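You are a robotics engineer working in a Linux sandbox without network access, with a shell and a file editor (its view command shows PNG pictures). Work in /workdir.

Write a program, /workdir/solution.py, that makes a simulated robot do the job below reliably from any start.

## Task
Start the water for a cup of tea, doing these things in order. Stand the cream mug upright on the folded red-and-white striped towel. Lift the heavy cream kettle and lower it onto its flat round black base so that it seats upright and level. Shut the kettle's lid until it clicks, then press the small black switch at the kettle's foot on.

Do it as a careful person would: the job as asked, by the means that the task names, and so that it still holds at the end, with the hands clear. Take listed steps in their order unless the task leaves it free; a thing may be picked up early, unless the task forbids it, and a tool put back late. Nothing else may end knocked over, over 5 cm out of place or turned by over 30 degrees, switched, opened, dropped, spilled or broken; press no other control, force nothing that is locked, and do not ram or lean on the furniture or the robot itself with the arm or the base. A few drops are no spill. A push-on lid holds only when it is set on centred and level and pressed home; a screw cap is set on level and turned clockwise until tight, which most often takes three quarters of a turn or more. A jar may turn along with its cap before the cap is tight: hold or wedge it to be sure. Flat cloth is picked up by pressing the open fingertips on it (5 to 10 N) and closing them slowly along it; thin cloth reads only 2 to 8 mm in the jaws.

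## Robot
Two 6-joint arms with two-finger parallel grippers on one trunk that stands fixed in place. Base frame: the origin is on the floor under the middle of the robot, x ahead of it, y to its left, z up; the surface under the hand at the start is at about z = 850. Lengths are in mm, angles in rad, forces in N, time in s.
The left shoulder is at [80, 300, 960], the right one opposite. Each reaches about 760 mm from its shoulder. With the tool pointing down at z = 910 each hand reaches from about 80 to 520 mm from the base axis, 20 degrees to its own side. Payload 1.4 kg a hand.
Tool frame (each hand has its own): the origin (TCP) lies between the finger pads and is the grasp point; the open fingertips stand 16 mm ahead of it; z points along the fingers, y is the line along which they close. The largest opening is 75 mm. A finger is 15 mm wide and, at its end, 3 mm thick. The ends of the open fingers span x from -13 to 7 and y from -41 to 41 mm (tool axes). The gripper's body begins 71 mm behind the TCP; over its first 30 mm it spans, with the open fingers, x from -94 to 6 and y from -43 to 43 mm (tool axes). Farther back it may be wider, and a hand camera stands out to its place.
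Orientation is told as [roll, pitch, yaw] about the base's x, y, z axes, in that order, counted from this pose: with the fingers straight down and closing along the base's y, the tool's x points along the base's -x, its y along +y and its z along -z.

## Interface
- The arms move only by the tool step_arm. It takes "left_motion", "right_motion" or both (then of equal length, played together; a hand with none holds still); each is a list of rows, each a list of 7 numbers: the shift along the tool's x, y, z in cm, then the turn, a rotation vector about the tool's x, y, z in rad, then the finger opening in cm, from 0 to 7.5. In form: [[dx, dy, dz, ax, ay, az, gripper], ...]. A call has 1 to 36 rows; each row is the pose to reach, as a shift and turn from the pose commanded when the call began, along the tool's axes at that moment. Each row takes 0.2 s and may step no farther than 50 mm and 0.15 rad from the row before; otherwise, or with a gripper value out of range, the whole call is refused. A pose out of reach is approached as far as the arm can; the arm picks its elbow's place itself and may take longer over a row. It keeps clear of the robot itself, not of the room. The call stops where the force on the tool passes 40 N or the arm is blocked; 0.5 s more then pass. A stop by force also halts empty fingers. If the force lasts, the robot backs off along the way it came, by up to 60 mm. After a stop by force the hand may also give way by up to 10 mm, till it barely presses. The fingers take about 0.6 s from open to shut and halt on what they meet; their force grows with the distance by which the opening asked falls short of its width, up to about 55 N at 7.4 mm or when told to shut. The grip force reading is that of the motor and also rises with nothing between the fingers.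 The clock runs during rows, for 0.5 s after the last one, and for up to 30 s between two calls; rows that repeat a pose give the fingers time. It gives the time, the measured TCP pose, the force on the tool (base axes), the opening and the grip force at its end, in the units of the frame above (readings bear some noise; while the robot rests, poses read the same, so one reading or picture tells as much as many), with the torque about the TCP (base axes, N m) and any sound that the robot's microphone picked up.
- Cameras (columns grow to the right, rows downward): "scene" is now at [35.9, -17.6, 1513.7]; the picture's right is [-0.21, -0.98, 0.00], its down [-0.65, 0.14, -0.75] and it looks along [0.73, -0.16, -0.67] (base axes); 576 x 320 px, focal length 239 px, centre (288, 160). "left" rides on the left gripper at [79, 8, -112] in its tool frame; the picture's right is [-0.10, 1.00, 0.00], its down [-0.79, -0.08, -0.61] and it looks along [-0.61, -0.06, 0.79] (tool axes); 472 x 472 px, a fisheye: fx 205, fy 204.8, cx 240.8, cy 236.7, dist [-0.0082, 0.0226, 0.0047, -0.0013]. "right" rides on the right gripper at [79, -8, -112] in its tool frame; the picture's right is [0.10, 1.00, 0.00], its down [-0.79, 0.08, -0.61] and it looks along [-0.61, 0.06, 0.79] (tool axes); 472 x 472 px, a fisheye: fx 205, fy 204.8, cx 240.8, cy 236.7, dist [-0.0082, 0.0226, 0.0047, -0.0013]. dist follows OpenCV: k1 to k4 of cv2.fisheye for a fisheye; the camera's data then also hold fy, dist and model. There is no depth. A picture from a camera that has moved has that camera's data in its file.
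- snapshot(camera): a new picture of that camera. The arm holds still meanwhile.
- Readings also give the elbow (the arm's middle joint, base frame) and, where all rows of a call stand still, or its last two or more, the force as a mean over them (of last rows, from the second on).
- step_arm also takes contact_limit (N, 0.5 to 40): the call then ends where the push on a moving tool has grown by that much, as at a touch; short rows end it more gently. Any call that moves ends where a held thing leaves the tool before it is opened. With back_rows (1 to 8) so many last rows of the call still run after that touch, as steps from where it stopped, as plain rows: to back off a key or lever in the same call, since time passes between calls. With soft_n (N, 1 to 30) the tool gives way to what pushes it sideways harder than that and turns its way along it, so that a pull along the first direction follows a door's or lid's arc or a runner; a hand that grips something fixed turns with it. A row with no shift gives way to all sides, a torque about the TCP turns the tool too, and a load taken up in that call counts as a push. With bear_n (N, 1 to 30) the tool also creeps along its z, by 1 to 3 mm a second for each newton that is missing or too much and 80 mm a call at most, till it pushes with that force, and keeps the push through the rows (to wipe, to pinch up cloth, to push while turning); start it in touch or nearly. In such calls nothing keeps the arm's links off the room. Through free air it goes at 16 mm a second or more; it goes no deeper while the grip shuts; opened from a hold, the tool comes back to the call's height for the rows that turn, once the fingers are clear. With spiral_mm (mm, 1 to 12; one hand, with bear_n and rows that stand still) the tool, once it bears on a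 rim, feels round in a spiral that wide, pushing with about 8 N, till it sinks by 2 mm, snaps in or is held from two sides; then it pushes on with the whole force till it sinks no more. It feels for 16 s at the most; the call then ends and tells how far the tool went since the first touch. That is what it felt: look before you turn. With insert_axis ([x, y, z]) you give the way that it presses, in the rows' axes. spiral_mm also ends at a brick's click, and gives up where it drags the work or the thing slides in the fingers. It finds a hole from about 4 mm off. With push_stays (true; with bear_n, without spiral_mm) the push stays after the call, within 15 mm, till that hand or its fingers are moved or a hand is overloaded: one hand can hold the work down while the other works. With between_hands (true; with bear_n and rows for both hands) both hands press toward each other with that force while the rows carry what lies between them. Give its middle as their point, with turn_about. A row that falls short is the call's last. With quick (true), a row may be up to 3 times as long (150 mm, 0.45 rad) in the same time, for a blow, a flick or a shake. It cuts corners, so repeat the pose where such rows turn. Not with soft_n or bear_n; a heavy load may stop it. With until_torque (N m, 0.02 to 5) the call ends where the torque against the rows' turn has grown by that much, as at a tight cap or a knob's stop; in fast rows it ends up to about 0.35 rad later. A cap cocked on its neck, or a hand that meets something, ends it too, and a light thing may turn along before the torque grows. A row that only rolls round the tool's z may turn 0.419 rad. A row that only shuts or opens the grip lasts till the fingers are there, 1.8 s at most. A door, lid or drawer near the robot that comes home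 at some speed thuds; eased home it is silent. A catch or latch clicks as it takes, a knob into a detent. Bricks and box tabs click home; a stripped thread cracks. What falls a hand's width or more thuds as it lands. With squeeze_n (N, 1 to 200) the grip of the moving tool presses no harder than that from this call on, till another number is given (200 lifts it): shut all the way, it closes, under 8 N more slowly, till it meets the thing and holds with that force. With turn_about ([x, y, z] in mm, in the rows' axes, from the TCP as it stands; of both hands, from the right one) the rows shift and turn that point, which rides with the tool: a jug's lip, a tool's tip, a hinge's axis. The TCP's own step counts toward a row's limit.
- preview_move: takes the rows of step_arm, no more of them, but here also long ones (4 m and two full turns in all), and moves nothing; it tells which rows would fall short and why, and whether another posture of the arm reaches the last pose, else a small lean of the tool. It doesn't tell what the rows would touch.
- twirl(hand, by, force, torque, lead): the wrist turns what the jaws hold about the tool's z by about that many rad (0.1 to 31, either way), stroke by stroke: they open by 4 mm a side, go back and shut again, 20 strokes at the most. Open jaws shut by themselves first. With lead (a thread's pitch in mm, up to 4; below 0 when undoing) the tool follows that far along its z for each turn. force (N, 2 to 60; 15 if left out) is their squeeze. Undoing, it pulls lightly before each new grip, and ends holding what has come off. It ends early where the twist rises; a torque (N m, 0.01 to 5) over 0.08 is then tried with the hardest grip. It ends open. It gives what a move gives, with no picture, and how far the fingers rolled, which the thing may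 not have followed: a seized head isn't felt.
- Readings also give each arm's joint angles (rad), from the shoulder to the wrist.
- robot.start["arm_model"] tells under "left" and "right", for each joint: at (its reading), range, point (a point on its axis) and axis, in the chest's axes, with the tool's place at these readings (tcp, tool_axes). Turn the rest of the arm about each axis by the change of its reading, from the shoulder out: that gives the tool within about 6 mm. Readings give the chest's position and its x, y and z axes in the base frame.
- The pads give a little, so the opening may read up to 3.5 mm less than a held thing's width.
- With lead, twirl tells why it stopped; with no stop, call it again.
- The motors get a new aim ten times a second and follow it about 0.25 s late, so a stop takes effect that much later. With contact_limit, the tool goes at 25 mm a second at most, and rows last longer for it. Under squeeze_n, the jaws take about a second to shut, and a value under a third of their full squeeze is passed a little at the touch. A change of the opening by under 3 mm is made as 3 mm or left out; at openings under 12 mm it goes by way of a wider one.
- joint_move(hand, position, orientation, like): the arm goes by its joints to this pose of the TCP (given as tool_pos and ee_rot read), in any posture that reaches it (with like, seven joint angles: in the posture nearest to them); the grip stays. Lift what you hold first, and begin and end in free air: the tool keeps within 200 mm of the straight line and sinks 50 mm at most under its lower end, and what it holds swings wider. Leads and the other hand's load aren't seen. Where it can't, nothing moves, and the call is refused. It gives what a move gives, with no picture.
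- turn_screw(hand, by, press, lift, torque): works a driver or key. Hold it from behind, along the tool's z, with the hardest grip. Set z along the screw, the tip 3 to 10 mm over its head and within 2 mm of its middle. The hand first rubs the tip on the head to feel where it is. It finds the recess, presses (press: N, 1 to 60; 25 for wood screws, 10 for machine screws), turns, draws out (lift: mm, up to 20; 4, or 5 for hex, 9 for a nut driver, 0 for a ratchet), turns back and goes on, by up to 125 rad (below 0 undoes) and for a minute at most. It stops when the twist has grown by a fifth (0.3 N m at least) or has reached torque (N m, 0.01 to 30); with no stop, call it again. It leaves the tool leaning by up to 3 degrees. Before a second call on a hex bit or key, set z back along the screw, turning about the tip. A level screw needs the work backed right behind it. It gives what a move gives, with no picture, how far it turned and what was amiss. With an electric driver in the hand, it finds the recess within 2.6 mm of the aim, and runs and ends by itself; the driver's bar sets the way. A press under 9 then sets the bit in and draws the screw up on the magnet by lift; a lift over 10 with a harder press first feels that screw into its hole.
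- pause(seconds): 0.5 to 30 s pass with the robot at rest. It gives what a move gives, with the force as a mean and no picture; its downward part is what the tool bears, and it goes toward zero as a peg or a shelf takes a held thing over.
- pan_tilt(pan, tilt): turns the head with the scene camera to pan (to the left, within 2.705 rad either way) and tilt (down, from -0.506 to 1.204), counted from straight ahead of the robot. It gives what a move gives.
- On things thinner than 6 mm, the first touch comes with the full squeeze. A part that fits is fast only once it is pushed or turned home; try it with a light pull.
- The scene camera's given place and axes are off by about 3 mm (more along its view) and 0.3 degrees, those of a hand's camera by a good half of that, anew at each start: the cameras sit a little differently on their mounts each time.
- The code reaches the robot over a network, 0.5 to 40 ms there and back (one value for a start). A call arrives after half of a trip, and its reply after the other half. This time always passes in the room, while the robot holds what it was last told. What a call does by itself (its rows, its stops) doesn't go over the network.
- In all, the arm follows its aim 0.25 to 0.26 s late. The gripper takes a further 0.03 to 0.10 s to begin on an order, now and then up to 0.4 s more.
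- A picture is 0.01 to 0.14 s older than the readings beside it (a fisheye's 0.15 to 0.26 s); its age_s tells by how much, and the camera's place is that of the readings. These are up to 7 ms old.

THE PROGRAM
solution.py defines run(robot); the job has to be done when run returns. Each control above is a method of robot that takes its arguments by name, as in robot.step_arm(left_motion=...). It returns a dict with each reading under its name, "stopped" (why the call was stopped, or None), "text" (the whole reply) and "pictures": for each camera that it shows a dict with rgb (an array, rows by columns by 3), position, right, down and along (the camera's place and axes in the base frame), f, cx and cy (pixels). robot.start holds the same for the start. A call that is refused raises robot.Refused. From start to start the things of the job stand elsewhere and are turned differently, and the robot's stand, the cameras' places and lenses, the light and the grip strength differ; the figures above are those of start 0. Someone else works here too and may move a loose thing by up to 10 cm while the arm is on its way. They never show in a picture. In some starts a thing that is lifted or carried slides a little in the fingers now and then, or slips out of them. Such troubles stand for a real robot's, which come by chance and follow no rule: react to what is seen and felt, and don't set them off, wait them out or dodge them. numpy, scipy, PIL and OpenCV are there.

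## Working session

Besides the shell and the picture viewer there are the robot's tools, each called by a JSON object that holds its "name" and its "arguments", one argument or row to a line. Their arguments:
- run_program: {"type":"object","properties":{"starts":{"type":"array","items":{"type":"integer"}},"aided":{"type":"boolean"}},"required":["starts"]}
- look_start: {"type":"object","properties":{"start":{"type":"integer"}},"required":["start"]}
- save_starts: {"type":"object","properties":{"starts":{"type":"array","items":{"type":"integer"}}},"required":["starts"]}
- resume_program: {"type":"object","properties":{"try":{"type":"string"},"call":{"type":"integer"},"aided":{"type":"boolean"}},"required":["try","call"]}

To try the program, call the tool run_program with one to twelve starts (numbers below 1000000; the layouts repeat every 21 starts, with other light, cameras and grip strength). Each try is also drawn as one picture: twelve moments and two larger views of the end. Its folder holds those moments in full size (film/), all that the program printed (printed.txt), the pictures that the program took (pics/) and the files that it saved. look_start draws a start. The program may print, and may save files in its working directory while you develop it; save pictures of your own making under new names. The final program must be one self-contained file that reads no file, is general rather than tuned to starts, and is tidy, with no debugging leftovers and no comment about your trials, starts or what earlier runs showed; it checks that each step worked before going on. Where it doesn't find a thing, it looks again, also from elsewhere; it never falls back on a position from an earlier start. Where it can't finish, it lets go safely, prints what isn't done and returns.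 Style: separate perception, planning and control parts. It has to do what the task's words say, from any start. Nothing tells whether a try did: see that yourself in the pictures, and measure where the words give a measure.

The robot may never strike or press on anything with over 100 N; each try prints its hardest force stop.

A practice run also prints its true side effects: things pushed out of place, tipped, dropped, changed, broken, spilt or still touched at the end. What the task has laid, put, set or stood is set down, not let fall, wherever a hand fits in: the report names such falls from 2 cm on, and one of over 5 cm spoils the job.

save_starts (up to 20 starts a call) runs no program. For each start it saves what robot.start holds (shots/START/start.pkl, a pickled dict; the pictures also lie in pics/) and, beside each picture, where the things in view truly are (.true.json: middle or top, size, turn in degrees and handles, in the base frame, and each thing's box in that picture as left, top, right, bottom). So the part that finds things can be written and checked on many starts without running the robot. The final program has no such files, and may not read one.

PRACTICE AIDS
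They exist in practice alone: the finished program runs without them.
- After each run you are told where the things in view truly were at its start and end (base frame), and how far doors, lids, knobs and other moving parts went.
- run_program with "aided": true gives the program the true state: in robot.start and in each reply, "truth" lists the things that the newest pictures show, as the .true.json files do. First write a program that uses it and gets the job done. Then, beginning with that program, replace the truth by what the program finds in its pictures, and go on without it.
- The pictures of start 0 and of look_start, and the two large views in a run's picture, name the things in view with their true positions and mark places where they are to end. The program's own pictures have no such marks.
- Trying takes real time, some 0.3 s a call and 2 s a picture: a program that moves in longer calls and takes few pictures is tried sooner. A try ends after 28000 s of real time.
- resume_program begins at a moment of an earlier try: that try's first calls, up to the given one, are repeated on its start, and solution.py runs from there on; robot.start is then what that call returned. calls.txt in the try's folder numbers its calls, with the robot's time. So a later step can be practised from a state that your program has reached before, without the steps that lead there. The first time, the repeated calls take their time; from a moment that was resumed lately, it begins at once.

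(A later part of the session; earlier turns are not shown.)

```bash
cd /workdir && cat src/40_arm* src/45_plans*
```

```text
# ======================================================================== planning

class ArmModel:
    """Closed-form kinematics of one arm: base turn, three pitch joints, wrist yaw and wrist roll."""
    STIFFNESS = 1e3 * np.array([80.0, 80.0, 80.0, 10.0, 10.0, 10.0])  # N mm per rad
    BLOCKED_AT = 250.0, 0.7  # a command that leads the tool by this distance or angle stops the arm
    OWN_WEIGHT = 25.0  # N, taken as hanging at the wrist
    SHOULDER_TORQUE = 20.7e3  # N mm; under more than this the shoulder still holds, but no longer rises
    LINK_RADIUS = 42.0

    def __init__(self, start, side):
        model = start["arm_model"][side]
        points = np.array(model["point"]) + start["chest position"]
        axes, at = np.array(model["axis"]), np.array(model["at"])
        tool = make_pose(np.add(model["tcp"], start["chest position"]), np.array(model["tool_axes"]).T)
        foot, shoulder, _, elbow, wrist, on_yaw_axis, on_roll_axis = points
        hub = on_roll_axis + axes[6] * ((on_yaw_axis - on_roll_axis) @ axes[6])
        self.foot = np.r_[foot[:2], shoulder[2]]
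        self.offset, self.upper, self.fore, self.link = (
            np.linalg.norm(b - a) for a, b in ((self.foot, shoulder), (shoulder, elbow), (elbow, wrist), (wrist, hub)))
        self.hub = to_local(tool, hub) * (1, 0, 1)
        self.straight = at[3] - np.arccos(unit(elbow - shoulder) @ unit(wrist - elbow))
        self.ranges = np.array(model["range"])[[0, 1, 3, 4, 5, 6]]
        self.ranges[4] -= np.pi / 2
        self.ranges[2, 0] = self.straight + 14 * DEG

    def joints(self, poses):
        """The joint angles for tool poses; out of reach, the elbow comes out straight."""
        poses = np.asarray(poses)
        hub = poses[..., :3, :3] @ self.hub + poses[..., :3, 3]
        ahead = unit((hub - self.foot) * (1, 1, 0))
        across = np.cross(Z, ahead)
        sideways = np.clip((poses[..., :3, 2] * across).sum(-1), -1, 1)
        link = unit(poses[..., :3, 2] - sideways[..., None] * across)
        span = hub - self.link * link - self.foot - self.offset * ahead
        bend = np.arccos(np.clip(((span ** 2).sum(-1) - self.upper ** 2 - self.fore ** 2)
                                 / (2 * self.upper * self.fore), -1, 1))
        lift = (np.arctan2((span * ahead).sum(-1), span[..., 2])
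                - np.arctan2(self.fore * np.sin(bend), self.upper + self.fore * np.cos(bend)))
        pitch = wrap(np.arctan2((link * ahead).sum(-1), link[..., 2]) - lift - bend - self.straight)
        yaw_axis = np.cross(across, link)
        roll = np.arctan2((poses[..., :3, 1] * yaw_axis).sum(-1), (poses[..., :3, 0] * yaw_axis).sum(-1))
        return np.stack([bearing(ahead), lift, bend + self.straight, pitch, np.arcsin(sideways), roll], -1)

    def chain(self, joints):
        """For joint angles: the tool pose, and a point on each joint's axis with that axis."""
        base, lift, bend, pitch, yaw, roll = np.moveaxis(np.asarray(joints), -1, 0)
        ahead, across = polar(1.0, base), polar(1.0, base + np.pi / 2)
        upper, fore, link = (polar(np.sin(a), base, np.cos(a))
                             for a in (lift, lift + bend - self.straight, lift + bend + pitch))
        shoulder = self.foot + self.offset * ahead
        elbow = shoulder + self.upper * upper
        wrist = elbow + self.fore * fore
        hub = wrist + self.link * link
        yaw_axis = np.cross(across, link)
        fingers = np.cos(yaw)[..., None] * link + np.sin(yaw)[..., None] * across
        closing = np.cos(roll)[..., None] * np.cross(fingers, yaw_axis) + np.sin(roll)[..., None] * yaw_axis
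        pose = np.zeros(np.shape(base) + (4, 4))
        pose[..., :3, :3] = np.stack([np.cross(closing, fingers), closing, fingers], -1)
        pose[..., :3, 3] = hub - pose[..., :3, :3] @ self.hub
        pose[..., 3, 3] = 1
        points = np.stack([self.foot + 0 * ahead, shoulder, elbow, wrist, hub, hub], -2)
        return pose, points, np.stack([Z + 0 * ahead, across, across, across, -yaw_axis, -fingers], -2)

    def spare_travel(self, joints):
        """How far the joint that is nearest to a limit can still go."""
        return np.minimum(joints - self.ranges[:, 0], self.ranges[:, 1] - joints).min(-1)

    def deflection(self, joints, force, point):
        """How far the soft joints must be led to exert a force at a point given in the tool frame."""
        pose, points, axes = self.chain(joints)
        point = (pose[..., :3, :3] @ point[..., None])[..., 0] + pose[..., :3, 3]
        return (np.cross(point[..., None, :] - points, force[..., None, :]) * axes).sum(-1) / self.STIFFNESS

    def effort(self, joints, deflection):
        """How much of the lead at which the arm counts as blocked this deflection takes up."""
        pose, led = self.chain(joints)[0], self.chain(joints + deflection)[0]
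        distance = np.linalg.norm(led[..., :3, 3] - pose[..., :3, 3], axis=-1)
        angle = np.arccos(np.clip(((pose[..., :3, :3] * led[..., :3, :3]).sum((-1, -2)) - 1) / 2, -1, 1))
        return np.maximum(distance / self.BLOCKED_AT[0], angle / self.BLOCKED_AT[1])

    def burden(self, joints, deflection):
        """How much of the shoulder's torque the arm and the load behind this deflection take up."""
        points = self.chain(joints)[1]
        reach = np.linalg.norm(points[..., 3, :2] - points[..., 1, :2], axis=-1)
        return (self.OWN_WEIGHT * reach - self.STIFFNESS[1] * deflection[..., 1]) / self.SHOULDER_TORQUE

    def link_balls(self, joints):
        """Balls (centre, radius) that fill the arm from the shoulder to the wrist."""
        points = self.chain(joints)[1]
        centres = np.concatenate([np.linspace(points[..., k, :], points[..., k + 1, :], count, axis=-2)
                                  for k, count in ((1, 7), (2, 7), (3, 3))], -2)
        return np.concatenate([centres, np.full(centres.shape[:-1] + (1,), self.LINK_RADIUS)], -1)


STOPOVER_COST = 3.0
SIDESTEPS = sorted(((a, b) for a in range(-200, 201, 40) for b in range(-200, 201, 40) if a * b >= 0),
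                   key=lambda steps: np.hypot(*steps))


class Planner:
    """Chooses grips, carries, routes and presses for one arm. An obstacle is a distance function."""

    def __init__(self, arm):
        self.arm = arm
        self.strength = 0.95  # the burden up to which the shoulder is trusted to draw a load in

    def heading_to(self, point):
        return bearing(point - self.arm.foot)

    def strain(self, poses, force=np.zeros(3), point=np.zeros(3)):
        """For each pose: about 1 in an easy posture, more near a limit of the arm, infinite beyond it."""
        joints = self.arm.joints(poses)
        deflection = self.arm.deflection(joints, force, point)
        spare = np.minimum(self.arm.spare_travel(joints), self.arm.spare_travel(joints + deflection))
        effort = self.arm.effort(joints, deflection) if force.any() else 0.0
        costs = (20 * DEG / np.maximum(spare, DEG)) ** 2 + (joints[..., 4] / 0.6) ** 2 + (effort / 0.73) ** 12
        return np.where((spare > 3 * DEG) & (effort < 0.9), costs, np.inf)

    def burden(self, poses, force, point):
        joints = self.arm.joints(poses)
        return self.arm.burden(joints, self.arm.deflection(joints, force, point))

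    @staticmethod
    def room_of(poses, balls, obstacles):
        """For each pose: the least distance from balls in its frame to the obstacles."""
        centres = balls[:, :3] @ np.swapaxes(poses[..., :3, :3], -1, -2) + poses[..., None, :3, 3]
        return (np.min([distance(centres) for distance in obstacles], axis=0) - balls[:, 3]).min(-1)

    def room(self, poses, opening, obstacles, finger_obstacles=None):
        """For each pose: the least room round the arm; that round the fingers, which need less, counts twice."""
        poses = np.asarray(poses)
        links = self.arm.link_balls(self.arm.joints(poses))
        finger_obstacles = obstacles if finger_obstacles is None else finger_obstacles
        return np.minimum.reduce([
            self.room_of(poses, Gripper.body_balls(), [*obstacles, over_counter]),
            2 * self.room_of(poses, Gripper.finger_balls(opening), [*finger_obstacles, over_counter]),
            np.min([distance(links[..., :3]) for distance in [*obstacles, over_counter]], axis=0).min(-1)
            - self.arm.LINK_RADIUS])

    def cost(self, paths, opening, obstacles, finger_obstacles=None):
        """For each path of a few poses: how awkward and tight its worst pose is; infinite if it can't be done."""
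        costs = self.strain(paths).max(-1)
        within = np.isfinite(costs)
        if within.any():
            room = self.room(paths[within], opening, obstacles, finger_obstacles).min(-1)
            costs[within] += np.where(room > 6, (25 / np.maximum(room, 1)) ** 2, np.inf)
        return costs

    def route(self, start, end, opening, obstacles):
        """Poses of a clear way for the empty hand, joint by joint and over the things if need be; or None."""
        need = np.minimum(30, self.room([start, end], opening, obstacles) - 4)
        best, best_shortfall = None, 12
        for first, last, back in ((0, 0, 0), (0, 70, 0), (70, 0, 0), (70, 70, 0), (0, 0, 90), (70, 70, 90),
                                  (150, 150, 0), (150, 150, 120), (250, 250, 120)):
            vias = [shifted(pose, up * Z - polar(back, self.heading_to(pose[:3, 3])))
                    for pose, up in ((start, first), (end, last))]
            corners = self.arm.joints([start, *vias, end])
            joints = np.concatenate([np.linspace(a, b, 2 + int(np.abs(b - a).max() / (3 * DEG)))[1:]
                                     for a, b in zip(corners, corners[1:])])
            poses = self.arm.chain(joints)[0]
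            if self.arm.spare_travel(corners[1:]).min() < 0 and (first or last or back):
                continue
            shortfall = np.max(np.linspace(*need, len(poses)) - self.room(poses, opening, obstacles))
            if shortfall <= 0:
                return poses
            if shortfall < best_shortfall:
                best, best_shortfall = poses, shortfall
        return best

    def grip_costs(self, thing, grips, poses, obstacles):
        """Three tables over the thing's poses and the grips: the cost to hold it, set it down and pick it up there."""
        paths = np.array(poses)[:, None, None] @ np.array([grip.stations for grip in grips])
        holding = self.cost(paths, grips[0].opening, obstacles) + [grip.cost for grip in grips]
        load = (make_pose(20 * Z) @ paths[:, :, -1], thing.shape.WEIGHT * Z,
                np.array([to_local(grip.stations[-1], thing.shape.MASS_CENTRE) for grip in grips]))
        burden = self.burden(*load)
        setting = holding + self.strain(*load) + burden ** 20 + [grip.lift_cost for grip in grips]
        return holding, setting, setting + 6 * (burden / self.strength) ** 40

    def drag_costs(self, thing, grips, goals, others):
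        """A table over the goals and the grips: how awkward and tight the way is on which the thing is dragged."""
        ways = np.array([dragged(thing, goal, 7)[1:-1] for goal in goals])
        room = self.room_of(ways, as_balls(thing.shape.skin()), obstacles_to_dragging(thing, others)).min(-1)
        strain = self.strain(ways[:, None] @ np.array([grip.stations[-1:] for grip in grips])).max(-1)
        return strain + (25 / np.maximum(room[:, None], 1)) ** 2

    def carry(self, thing, goal, hold, others, lifted):
        """The held thing's poses on a way round the others, or low over the flat ones if need be; or None."""
        if not lifted:
            return self.clearest([dragged(thing, goal, 25)], thing, hold, 0.0, obstacles_to_dragging(thing, others))
        for passable in ([SUPPORTS[thing.name]], SUPPORTS.values()):
            flat, obstacles = [t for t in others if t.name in passable], [t.distance for t in others if t.name not in passable]
            poses = self.clearest(carried(thing, goal, flat), thing, hold, thing.shape.WEIGHT, obstacles)
            if poses is not None:
                return poses
        return None

    def short_of(self, goal, start):
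        """A carry outward ends a little early: the stretched arm can still push a load out, but hardly draw it in."""
        outward = polar(1.0, self.heading_to(goal[:3, 3]))
        return shifted(goal, -np.clip((goal[:3, 3] - start) @ outward, 0, 8) * outward)

    def clearest(self, ways, thing, hold, weight, obstacles):
        """The first of the held thing's ways that has ample room, or else the one with the most; or None."""
        load = weight * Z, to_world(hold, thing.shape.MASS_CENTRE)
        best, best_room, skin = None, 8, as_balls(thing.shape.skin())
        for poses in ways:
            tools = poses @ inverse(hold)
            strain, burden = self.strain(tools, *load), self.burden(tools, *load)
            if strain.max() > max(strain[[0, -1]]) + 6 or burden.max() > max(*burden[[0, -1]] + 0.01, self.strength):
                continue
            room = np.minimum(self.room(tools, 20.0, obstacles), self.room_of(poses, skin, obstacles))
            near_ends = 22 * np.linspace(-1, 1, len(poses)) ** 4
            eased = np.where(room >= min(room[0], room[-1]) - 2, room + near_ends, room).min()
            if eased >= 28:
                return poses
            if eased > best_room:
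                best, best_room = poses, eased
        return best

    def lid_push(self, kettle, obstacles):
        """The shut fingers' way behind the open lid and along its arc: (cost, poses), or None."""
        angles = np.r_[Kettle.LID_OPEN, np.linspace(Kettle.LID_OPEN, 0, 8)]
        levers, offsets = np.r_[50, np.linspace(50, 74, 8)], np.r_[40, np.full(7, 6), 0]
        ways = [[to_world(kettle.pose @ Kettle(angle).lid_frame(), (-lever, side, offset))
                 for angle, lever, offset in zip(angles, levers, offsets)] for side in (30, -30)]
        paths, costs = [], []
        for heading in self.heading_to(kettle.position) + np.arange(-45, 46, 15) * DEG:
            for tilt in (50, 60, 68, 76, 82):
                for roll in (0, 60, -60):
                    hand = aimed((0, 0, 0), heading, tilt * DEG, roll * DEG) @ make_pose(-Gripper.TIP)
                    for spots in ways:
                        path = [shifted(hand, spot) for spot in spots]
                        paths.append([shifted(path[0], -polar(90.0, heading)), *path, shifted(path[-1], 35 * Z)])
                        costs.append(((tilt - 62) / 16) ** 2 + (roll / 45) ** 2)
        paths, shut = np.array(paths), Thing("kettle", Kettle(lid=0.0), kettle.pose)
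        costs = costs + self.cost(paths[:, :2], 0.0, [*obstacles, kettle.distance])
        costs += self.cost(paths[:, [3, 6, 9, 10]], 0.0, [*obstacles, shut.distance], [*obstacles, shut.part("knob")])
        return (costs.min(), paths[costs.argmin()]) if np.isfinite(costs.min()) else None

    def switch_press(self, kettle, obstacles):
        """The shut fingers' way down onto the switch, ending where it is on: (cost, poses), or None."""
        off, on = (to_world(kettle.pose @ Kettle(switch=a).switch_frame(), (40, 0, 1)) for a in (0, Kettle.SWITCH_TRAVEL))
        paths, costs = [], []
        for heading in self.heading_to(off) + np.arange(-45, 46, 15) * DEG:
            for tilt in (35, 43, 50, 56, 62, 68):
                for roll in (0, 35, -35, 60, -60):
                    pose = aimed(off, heading, tilt * DEG, roll * DEG) @ make_pose(-Gripper.TIP)
                    paths.append([shifted(pose, 110 * Z - polar(60.0, heading)), shifted(pose, 35 * Z),
                                  shifted(pose, 12 * Z), shifted(pose, on - off)])
                    costs.append(((tilt - 45) / 15) ** 2 + (roll / 40) ** 2)
        paths = np.array(paths)
        costs = costs + self.cost(paths, 0.0, [*obstacles, kettle.distance], [kettle.part("body"), kettle.part("handle")])
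        return (costs.min(), paths[costs.argmin()]) if np.isfinite(costs.min()) else None

    def rest_pose(self):
        """Beside the work, out of the head's view of it."""
        heading = np.sign(self.arm.foot[1]) * 45 * DEG
        return aimed(self.arm.foot * (1, 1, 0) + polar(300.0, heading, COUNTER_Z + 220), heading, 35 * DEG)

    def watch_pose(self, spots):
        """From its own side of these spots, the hand's camera looks across at them."""
        side = np.sign(self.arm.foot[1])
        y = side * np.clip(max(side * spot[1] for spot in spots) + 330, 150, 520)
        position = np.array([360.0, y, COUNTER_Z + 230])
        ahead = self.heading_to(position)
        return aimed(position, ahead + np.clip(wrap(bearing(np.mean(spots, 0) - position) - ahead), -0.9, 0.9), 60 * DEG)


class Grip(NamedTuple):
    """A way to hold a thing."""
    stations: np.ndarray  # tool poses in the thing's frame: far off, near, and holding
    opening: float
    widths: tuple  # the range in which the fingers stop on the thing
    cost: float
    lift_cost: float


class Move(NamedTuple):
    """One hand takes a thing to a pose: lifted, or else slid along the counter."""
    side: str
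    grip: Grip
    goal: np.ndarray
    lifted: bool


def mug_grips():
    """Pinches of the rim away from the handle, one finger inside the mug, with the way in from above."""
    for at_rim in np.arange(60, 301, 15) * DEG:
        for heading in (at_rim + np.pi / 2, at_rim - np.pi / 2):
            for tilt, depth in ((25, 15), (35, 15), (45, 14), (52, 12), (58, 9)):
                spot = polar(35.0, at_rim, Mug.HEIGHT - depth) + polar(0.3 * (tilt - 30), heading)
                pose = aimed(spot, heading, tilt * DEG)
                stations = [shifted(pose, up * Z - polar(back, heading)) for up, back in ((120, 80), (50, 18), (0, 0))]
                yield Grip(np.array(stations), 36.0, (3, 20), ((tilt - 38) / 12) ** 2, 0.0)


def kettle_grips():
    """Grips of the handle's upright bar, as deep as its top arm allows. Only those from aside bear the kettle level."""
    for askew in (0, 15, -15, 30, -30, 45, -45, 60, -60, 70, -70, 78, -78, 88, -88, 100, -100):
        heading = np.pi + askew * DEG
        for tilt, height in ((70, 107), (76, 113), (82, 120)):
            spot = (124.6, 0, height) - polar(0.75 * max(abs(askew) - 74, 0), heading)
            pose = aimed(spot, heading, tilt * DEG) @ make_pose((16, 0, 26))
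            stations = [shifted(pose, up * Z - polar(back, heading)) for up, back in ((45, 170), (0, 80), (0, 0))]
            lift_cost = ((abs(askew) - 88) / 14) ** 2 if abs(askew) >= 70 else np.inf
            yield Grip(np.array(stations), 48.0, (14, 28), ((tilt - 76) / 12) ** 2, lift_cost)


def plan_move(planners, thing, goals, goal_costs, stopovers, others):
    """The easiest move to a goal, or to a stopover from which another grip gets there more easily; or None."""
    light = thing.shape.WEIGHT < 5
    grips, obstacles = list(mug_grips() if thing.name == "mug" else kettle_grips()), [t.distance for t in others]

    def tables(poses):
        return np.stack([planner.grip_costs(thing, grips, poses, obstacles) for planner in planners.values()], 2)

    def cheapest(costs, targets, lifted):
        order = np.argsort(costs, axis=None)[:min(25, np.isfinite(costs).sum())]
        return [(costs[target, side, grip], Move(list(planners)[side], grips[grip], targets[target], lifted))
                for target, side, grip in zip(*np.unravel_index(order, costs.shape))]

    holding, _, lifting = tables([thing.pose])
    ending = tables(goals)[1] + np.array(goal_costs)[:, None, None]
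    choices = cheapest(lifting + ending, goals, True)
    can_slide = not any(clearance_from(thing, thing.position, t) < -thing.shape.RADIUS for t in supports_among(others))
    if (lifting + ending).min() > ending.min() + STOPOVER_COST + 1 and len(stopovers) and (light or can_slide):
        holding_there, setting_there, lifting_there = tables(stopovers)
        first = lifting + setting_there
        if not light:
            first = holding + holding_there + np.stack(
                [planner.drag_costs(thing, grips, stopovers, others) for planner in planners.values()], 1)
        way = np.array([distance / 200 + angle / 2 for distance, angle in (gap(thing.pose, pose) for pose in stopovers)])
        onward = (lifting_there + ending.min(0)).min(axis=(1, 2)) + way + STOPOVER_COST
        choices += cheapest(first / 4 + onward[:, None, None], stopovers, light)
    for _, move in sorted(choices, key=lambda choice: choice[0]):
        if planners[move.side].carry(thing, move.goal, inverse(move.grip.stations[-1]), others, move.lifted) is not None:
            return move
    return None


def stopovers_for(thing, others):
    """Poses on the counter beside the thing or nearer to the robot, clear of the others."""
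    shape = thing.shape
    runs = polar(np.r_[-200:0:50, 50:201:50][:, None], np.arange(-80, 81, 20) * DEG).reshape(-1, 3)
    start = upright(*thing.position[:2], COUNTER_Z, yaw_of(thing.pose))
    poses = np.array([start @ upright(*shape.PIVOT + run, turned) @ make_pose(-shape.PIVOT)
                      for run in (np.zeros(3), *runs) for turned in np.arange(-100, 101, 20) * DEG])
    poses = poses[np.abs(poses[:, 0, 3] - thing.position[0] + 45) < 75]
    return poses[Planner.room_of(poses, as_balls(shape.skin()), [t.distance for t in others]) > 30]


def obstacles_to_dragging(thing, others):
    """A towel or a base on which the thing leans counts as lying just beside it."""
    obstacles = []
    for other in others:
        leaned_on = other.name in SUPPORTS.values() and lean_of(thing.pose) > 3 * DEG
        overlap = leaned_on * max(20 - clearance_from(thing, thing.position, other), 0)
        obstacles.append(other.at(shifted(other.pose, polar(overlap, bearing(other.position - thing.position)))).distance)
    return obstacles


def dragged(thing, goal, count):
    """Poses to the goal for a thing that trails its handle like a cart: it turns, runs straight and turns again."""
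    pivot, first, share = thing.shape.PIVOT, yaw_of(thing.pose), np.linspace(0, 3, count)
    start = to_world(thing.pose, pivot)
    run = to_world(goal, pivot) - start
    course = wrap(2 * (bearing(run) - first)) / 2 if np.linalg.norm(run) > 25 else 0.0
    yaws = first + np.interp(share, range(4), (0, course, course, wrap(yaw_of(goal) - first)))
    spots = start + np.clip(share - 1, 0, 1)[:, None] * run
    return np.array([upright(*spot[:2], COUNTER_Z, yaw) @ make_pose(-pivot) for spot, yaw in zip(spots, yaws)])


def carried(thing, goal, flat):
    """Ways to the goal, low over the flat things: first the straight one, then ever more bent aside."""
    share = np.linspace(0, 1, 25)
    way, swing = goal[:3, 3] - thing.position, wrap(yaw_of(goal) - yaw_of(thing.pose))
    for first, second in SIDESTEPS:
        aside = np.polyval(np.polyfit([0, 1 / 3, 2 / 3, 1], [0, first, second, 0], 3), share)
        spots = thing.position + share[:, None] * way + aside[:, None] * unit(np.cross(Z, way))
        spots[:, 2] = carrying_height(thing, spots, flat)
        yield np.array([upright(*spot, yaw_of(thing.pose) + swing * s) for spot, s in zip(spots, share)])


def as_balls(points):
    return np.c_[points, np.zeros(len(points))]


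def over_counter(points):
    return points[..., 2] - COUNTER_Z


def clearance_from(thing, spots, other):
    """How far the thing's foot at these spots is from the other thing, seen from above."""
    return np.linalg.norm((spots - other.position)[..., :2], axis=-1) - other.shape.RADIUS - thing.shape.RADIUS


def carrying_height(thing, spots, flat):
    """Just above whatever lies under these spots, so that a thing that slips has little way to fall."""
    return COUNTER_Z + np.max([np.interp(clearance_from(thing, spots, t), (10, 50), (t.shape.HEIGHT + 15, 19))
                               for t in flat], axis=0)


def legs_of(poses, length):
    """The poses in runs of about this length; a turn counts as the way of a point 120 mm out."""
    total = sum(max(distance, 120 * angle) for distance, angle in map(gap, poses, poses[1:]))
    return np.array_split(poses[1:], int(np.clip(np.ceil(total / length), 1, len(poses) - 1)))
```

```bash
cd /workdir && cat src/50_control* src/55_view*
```

```text
# ======================================================================== control

class Link:
    """The robot's calls, with the newest readings and the sounds heard since they were last asked for."""

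    def __init__(self, robot):
        self.robot, self.readings, self.sounds = robot, dict(robot.start), []

    def call(self, name, **arguments):
        try:
            reply = getattr(self.robot, name)(**arguments)
        except self.robot.Refused as refusal:
            raise Trouble(f"the robot refused a call: {refusal}") from refusal
        self.readings.update(reply)
        self.sounds.append(str(reply.get("heard", "")))
        return reply

    def heard(self, sound):
        """Whether there was this sound since the last such question."""
        sounds, self.sounds = self.sounds, []
        return any(sound in text for text in sounds)

    def snapshot(self, camera):
        return self.call("snapshot", camera=camera)["pictures"][camera]


class Hand:
    """Moves one soft arm: leads its joints by their friction and their load, and corrects for what the camera saw."""
    FRICTION = np.array([0.15, 0.7, 0.7, 0.6, 0.25, 0.25]) * DEG
    LASTING_FORCE = 12.0  # a call that ends with a long lead counts as blocked, so above this force it eases off first

    def __init__(self, link, side):
        self.link, self.side = link, side
        self.arm = ArmModel(link.readings, side)
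        self.mount = inverse(self.read_pose) @ camera_pose(link.readings["pictures"][side])
        self.opening = min(self.width, 75.0)
        self.error = np.zeros(6)  # from the read pose to the true one, in axes that turn with the arm
        self.point = np.zeros(3)  # where the force acts, in the tool frame
        self.was_stopped = self.fell_short = False
        self.start_afresh(self.read_pose)

    def start_afresh(self, command):
        """Take the arm as unloaded and as commanded to this pose."""
        self.command, self.aimed_joints = command, self.arm.joints(command)
        self.force, self.direction = np.zeros(3), np.zeros(6)
        self.bias, self.friction = np.zeros(6), self.FRICTION

    def regain_command(self):
        """A stop leaves the commanded pose known only roughly; in free air, a move by the joints sets it anew."""
        pose, readings = self.read_pose, self.link.readings
        self.link.call("joint_move", hand=self.side, position=pose[:3, 3].tolist(),
                       orientation=list(readings[f"{self.side}_ee_rot"]), like=list(readings[f"{self.side}_joint angles"]))
        self.was_stopped = self.fell_short = False
        self.start_afresh(pose)

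    @property
    def width(self):
        return self.link.readings[f"{self.side}_width"]

    @property
    def read_pose(self):
        spin = Rotation.from_euler("xyz", self.link.readings[f"{self.side}_ee_rot"]).as_matrix()
        return make_pose(self.link.readings[f"{self.side}_tool_pos"], spin @ FINGERS_DOWN)

    @property
    def pose(self):
        return self.with_error(self.read_pose, 1)

    @property
    def aim(self):
        return self.with_error(self.arm.chain(self.aimed_joints)[0], 1)

    def arm_axes(self, pose):
        return turn(bearing(pose[:3, 3] - self.arm.foot) * Z)

    def with_error(self, pose, sign):
        return displaced(pose, sign * (self.error.reshape(2, 3) @ self.arm_axes(pose).T).ravel())

    def is_truly_at(self, pose):
        self.error = (difference(self.read_pose, pose).reshape(2, 3) @ self.arm_axes(pose)).ravel()

    def balls(self):
        return np.r_[Gripper.balls(self.pose, self.width), self.arm.link_balls(self.arm.joints(self.read_pose))]

    def obstacle(self):
        balls = self.balls()
        return lambda points: (np.linalg.norm(points[..., None, :] - balls[::3, :3], axis=-1) - balls[::3, 3]).min(-1) - 15

    def follow(self, poses, stride=25.0, force=None):
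        """Move through the poses, easing in and out, while the force that the hand exerts changes to the given one."""
        force = self.force if force is None else force
        path = [self.aim]
        for pose in poses:
            path += between(path[-1], pose, 15, 0.06)
        lengths = [max(distance, 250 * angle) + 1e-3 for distance, angle in map(gap, path, path[1:])]
        joints = self.arm.joints([self.with_error(pose, -1) for pose in path])
        count = 2 + int(max(sum(lengths) / stride, np.linalg.norm(force - self.force)))
        while True:
            share = np.sin(np.linspace(0, np.pi / 2, count + 1)[1:]) ** 2
            aims = np.stack([np.interp(share * sum(lengths), np.cumsum([0, *lengths]), j) for j in joints.T], -1)
            directions = self.directions_along(aims)
            commands = self.command_for(aims, self.force + share[:, None] * (force - self.force), directions)
            if max(max(d / 46, a / 0.14) for d, a in map(gap, commands, commands[1:])) < 1 or count > 400:
                break
            count += 1 + count // 4
        commands = between(self.command, commands[0], 46, 0.14) + list(commands[1:])
        self.aimed_joints, self.direction = aims[-1], directions[-1]
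        self.force = np.maximum(force, -self.LASTING_FORCE)
        if np.linalg.norm(force) > self.LASTING_FORCE:
            eased = self.command_for(aims[-1], self.force, 0)
            commands += [commands[-1], *between(commands[-1], eased, 46, 0.14), eased]
        self.send(commands)

    def directions_along(self, aims):
        """For each of these joint aims in turn, the way each joint last went."""
        directions, last = [self.direction], self.arm.joints(self.read_pose)
        for aim in aims:
            moving = np.abs(aim - last) > 0.08 * DEG
            directions.append(np.where(moving, np.sign(aim - last), directions[-1]))
            last = np.where(moving, aim, last)
        return np.array(directions[1:])

    def command_for(self, aim, force, direction):
        """The pose to command so that the joints come to their aim against their friction, and exert the force."""
        joints = aim + direction * self.friction + self.bias + self.arm.deflection(aim, force, self.point)
        return self.arm.chain(np.clip(joints, self.arm.ranges[:, 0] + DEG, self.arm.ranges[:, 1] - DEG))[0]

    def send(self, commands):
        for first in range(0, len(commands), 36):
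            batch = commands[first:first + 36]
            rows = [np.r_[step[:3, 3] / 10, rotvec(step[:3, :3]), self.opening / 10].tolist()
                    for step in inverse(self.command) @ batch]
            reply = self.link.call("step_arm", **{f"{self.side}_motion": rows})
            self.command = batch[-1]
            if reply["stopped"]:
                self.was_stopped = True
                self.start_afresh(self.read_pose)
                raise Trouble(f"the {self.side} arm was stopped: {reply['stopped']}")
            self.fell_short |= "out of reach" in reply["text"]

    def learn(self):
        """From how far the free arm rests off its aim: learn its load's weight, its friction and its bias."""
        miss = self.aimed_joints - self.arm.joints(self.read_pose)
        if self.force.any():
            sag = self.arm.deflection(self.aimed_joints, Z, self.point)
            extra = np.clip(0.8 * (sag @ miss) / (sag @ sag), -2, 2)
            self.force, miss = self.force + extra * Z, miss - extra * sag
        self.bias = np.clip(self.bias + 0.4 * miss, -1.5 * DEG, 1.5 * DEG)
        self.friction = np.clip(self.friction + 0.4 * miss * self.direction, 0.4 * self.FRICTION, 2 * self.FRICTION)

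    def settle(self, pose, tolerance=3.0, stride=10.0):
        """Go to a pose in free air and keep correcting until the readings agree."""
        for _ in range(4):
            self.follow([pose], stride)
            distance, angle = gap(self.pose, pose)
            if max(distance, 130 * angle) < tolerance:
                return
            self.learn()

    def set_opening(self, opening):
        """The rows creep a little: in rows that only work the fingers, the robot may alter the commanded pose."""
        self.opening = opening
        self.send([shifted(self.command, 0.15 * k * Z) for k in (1, 2, 3, 2, 1, 0)])

    def press(self, pose, way, forces):
        """Push with the fingertips at this pose, harder step by step, until something clicks."""
        self.point, clicked = Gripper.TIP, False
        for force in forces:
            with suppress(Trouble):  # the snap itself may stop the arm
                self.follow([pose], 5.0, force * way)
            clicked = self.link.heard("click")
            if clicked or self.was_stopped or (self.pose[:3, 3] - pose[:3, 3]) @ way > 22:
                break
        self.follow([shifted(pose, -8 * way)], 5.0, np.zeros(3))
        return clicked


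class View:
    """What the cameras have shown of the things, kept up to date."""

    def __init__(self, link, hands):
        self.link, self.hands, self.things = link, hands, {}
        self.shapes = {"base": Base(), "kettle": Kettle(), "mug": Mug()}
        self.overview = None  # the head's picture of the last survey

    def __getitem__(self, name):
        return self.things[name]

    def others(self, *names):
        return [thing for name, thing in self.things.items() if name not in names]

    def outlined(self, *left_out):
        return self.others("towel", *left_out)

    def head_picture(self):
        data = self.link.snapshot("scene")
        picture = Picture(data, camera_pose(data), spread_of(0, 0, 0, 0))
        for hand in self.hands.values():
            picture.cover_balls(hand.balls() + (0, 0, 0, 8))
        return picture

    def hand_picture(self, hand, spread):
        data = self.link.snapshot(hand.side)
        picture = Picture(data, hand.pose @ hand.mount, spread, hand.pose[:3, 3])
        for hull in Gripper.hulls(hand.width):
            picture.cover(to_world(hand.pose, hull), 4)
        for other in self.hands.values():
            if other is not hand:
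                picture.cover_balls(other.balls() + (0, 0, 0, 12))
        return picture

    def survey(self):
        """Refit the things that the head sees in their place, keep those that are hidden, and search for the rest."""
        self.overview = self.head_picture()
        for thing in self.outlined():
            others = self.others(thing.name)
            fit = refit(self.overview, thing, others)
            verdict = is_shown(self.overview, fit, others, 0.68)
            if verdict:
                self.things[fit.name] = fit
            elif verdict is False and not self.is_covered(fit):
                del self.things[fit.name]
        if towel := find_towel([self.overview], self.outlined(), self.things.get("towel")):
            self.things["towel"] = towel
        self.search(self.overview)

    def search(self, picture):
        """Search the picture for the things whose place is not known."""
        for name in self.missing():
            if name == "towel":
                found = find_towel([picture], self.outlined())
            else:
                found = find_thing(picture, name, self.shapes[name], self.others())
            if found:
                self.things[name] = found

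    def missing(self):
        return [name for name in ("base", "towel", "kettle", "mug") if name not in self.things]

    def is_covered(self, support):
        return any(SUPPORTS.get(t.name) == support.name and clearance_from(t, t.position, support) < -t.shape.RADIUS
                   for t in self.outlined())

    def align(self, hand, target=None, spread=spread_of(8, 11, 2.5, 2.5)):
        """Tell the hand where it truly is, from how its camera shows the standing things; None if that fails."""
        picture, known = self.hand_picture(hand, spread), self.outlined()
        things = [thing.at(thing.pose) for thing in known]
        priors = [mover.pose for mover in (*things, picture)]
        search_camera(picture, things)
        contours = contours_of(picture, things)
        shown = [k for k, contour in enumerate(contours) if len(contour) >= 12 and contour.support() > 0.35]
        fitted, hiders = [things[k] for k in shown], [t for k, t in enumerate(things) if k not in shown]
        if not fitted:
            return None
        spreads = [spread_of(2.5, 0, 0, 5) if t.name == target else spread_of(2, 0, 0, 2) for t in fitted]
        refine([picture], fitted, spreads, hiders, priors=[*(priors[k] for k in shown), priors[-1]])
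        for thing in things:
            if thing.name == target:
                if not is_shown(picture, thing, [t for t in things if t is not thing], 0.45):
                    return None
                self[target].pose = thing.pose
        hand.is_truly_at(picture.pose @ inverse(hand.mount))
        return picture

    def find_in_hand(self, hand, thing):
        """Fit the held thing to the hand's own picture: near its expected pose, or far off if that is clearly better."""
        picture, expected = self.hand_picture(hand, spread_of(0, 0, 0, 0)), thing.pose
        needed = 0.45
        for spread, widest in ((spread_of(3, 2.5, 2, 3), 6.0), (spread_of(7, 9, 7, 9), 16.0)):
            fit = thing.at(expected)
            search_thing([picture], fit, spread, widest, pivot=hand.pose[:3, 3])
            refine([picture], [fit], [spread], priors=[expected, picture.pose])
            support = Contour(picture, fit).support()
            if support >= needed:
                thing.pose = fit.pose
            needed = max(support, 0.4) + 0.17

    def track_kettle(self, watcher):
        """Fit the kettle and its base to the pictures of the head and the watching hand, and return these."""
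        pictures = [self.head_picture(), self.hand_picture(watcher, spread_of(1.5, 1.5, 0.25, 0.25))]
        kettle, base, mug = self["kettle"], self["base"], self["mug"]
        priors, spread = [mover.pose for mover in (kettle, base, *pictures)], spread_of(9, 9, 2.5, 3)
        search_thing(pictures, kettle, spread, 4.0, [base, mug])
        refine(pictures, [kettle, base], [spread, spread_of(1.5, 0, 0, 0)], [mug], (3, 2, 2), priors)
        verdicts = [[is_shown(picture, kettle, [base, mug], least) for picture in pictures] for least in (0.65, 0.4)]
        if True not in verdicts[0] or False in verdicts[1]:
            raise Trouble("the pictures don't show the kettle where it should be")
        return pictures

    def inspect_seat(self, hand, watcher):
        """Fit the kettle on its base to the pictures of all three cameras; the hand's is taken from close by."""
        pictures = [*self.track_kettle(watcher), self.hand_picture(hand, spread_of(6, 6, 2, 2))]
        things = [self["kettle"], self["base"], self["mug"]]
        search_camera(pictures[-1], things)
        refine(pictures, things, [spread_of(9, 9, 2.5, 3), spread_of(1.5, 0, 0, 0), spread_of(2, 0, 0, 2)])
```

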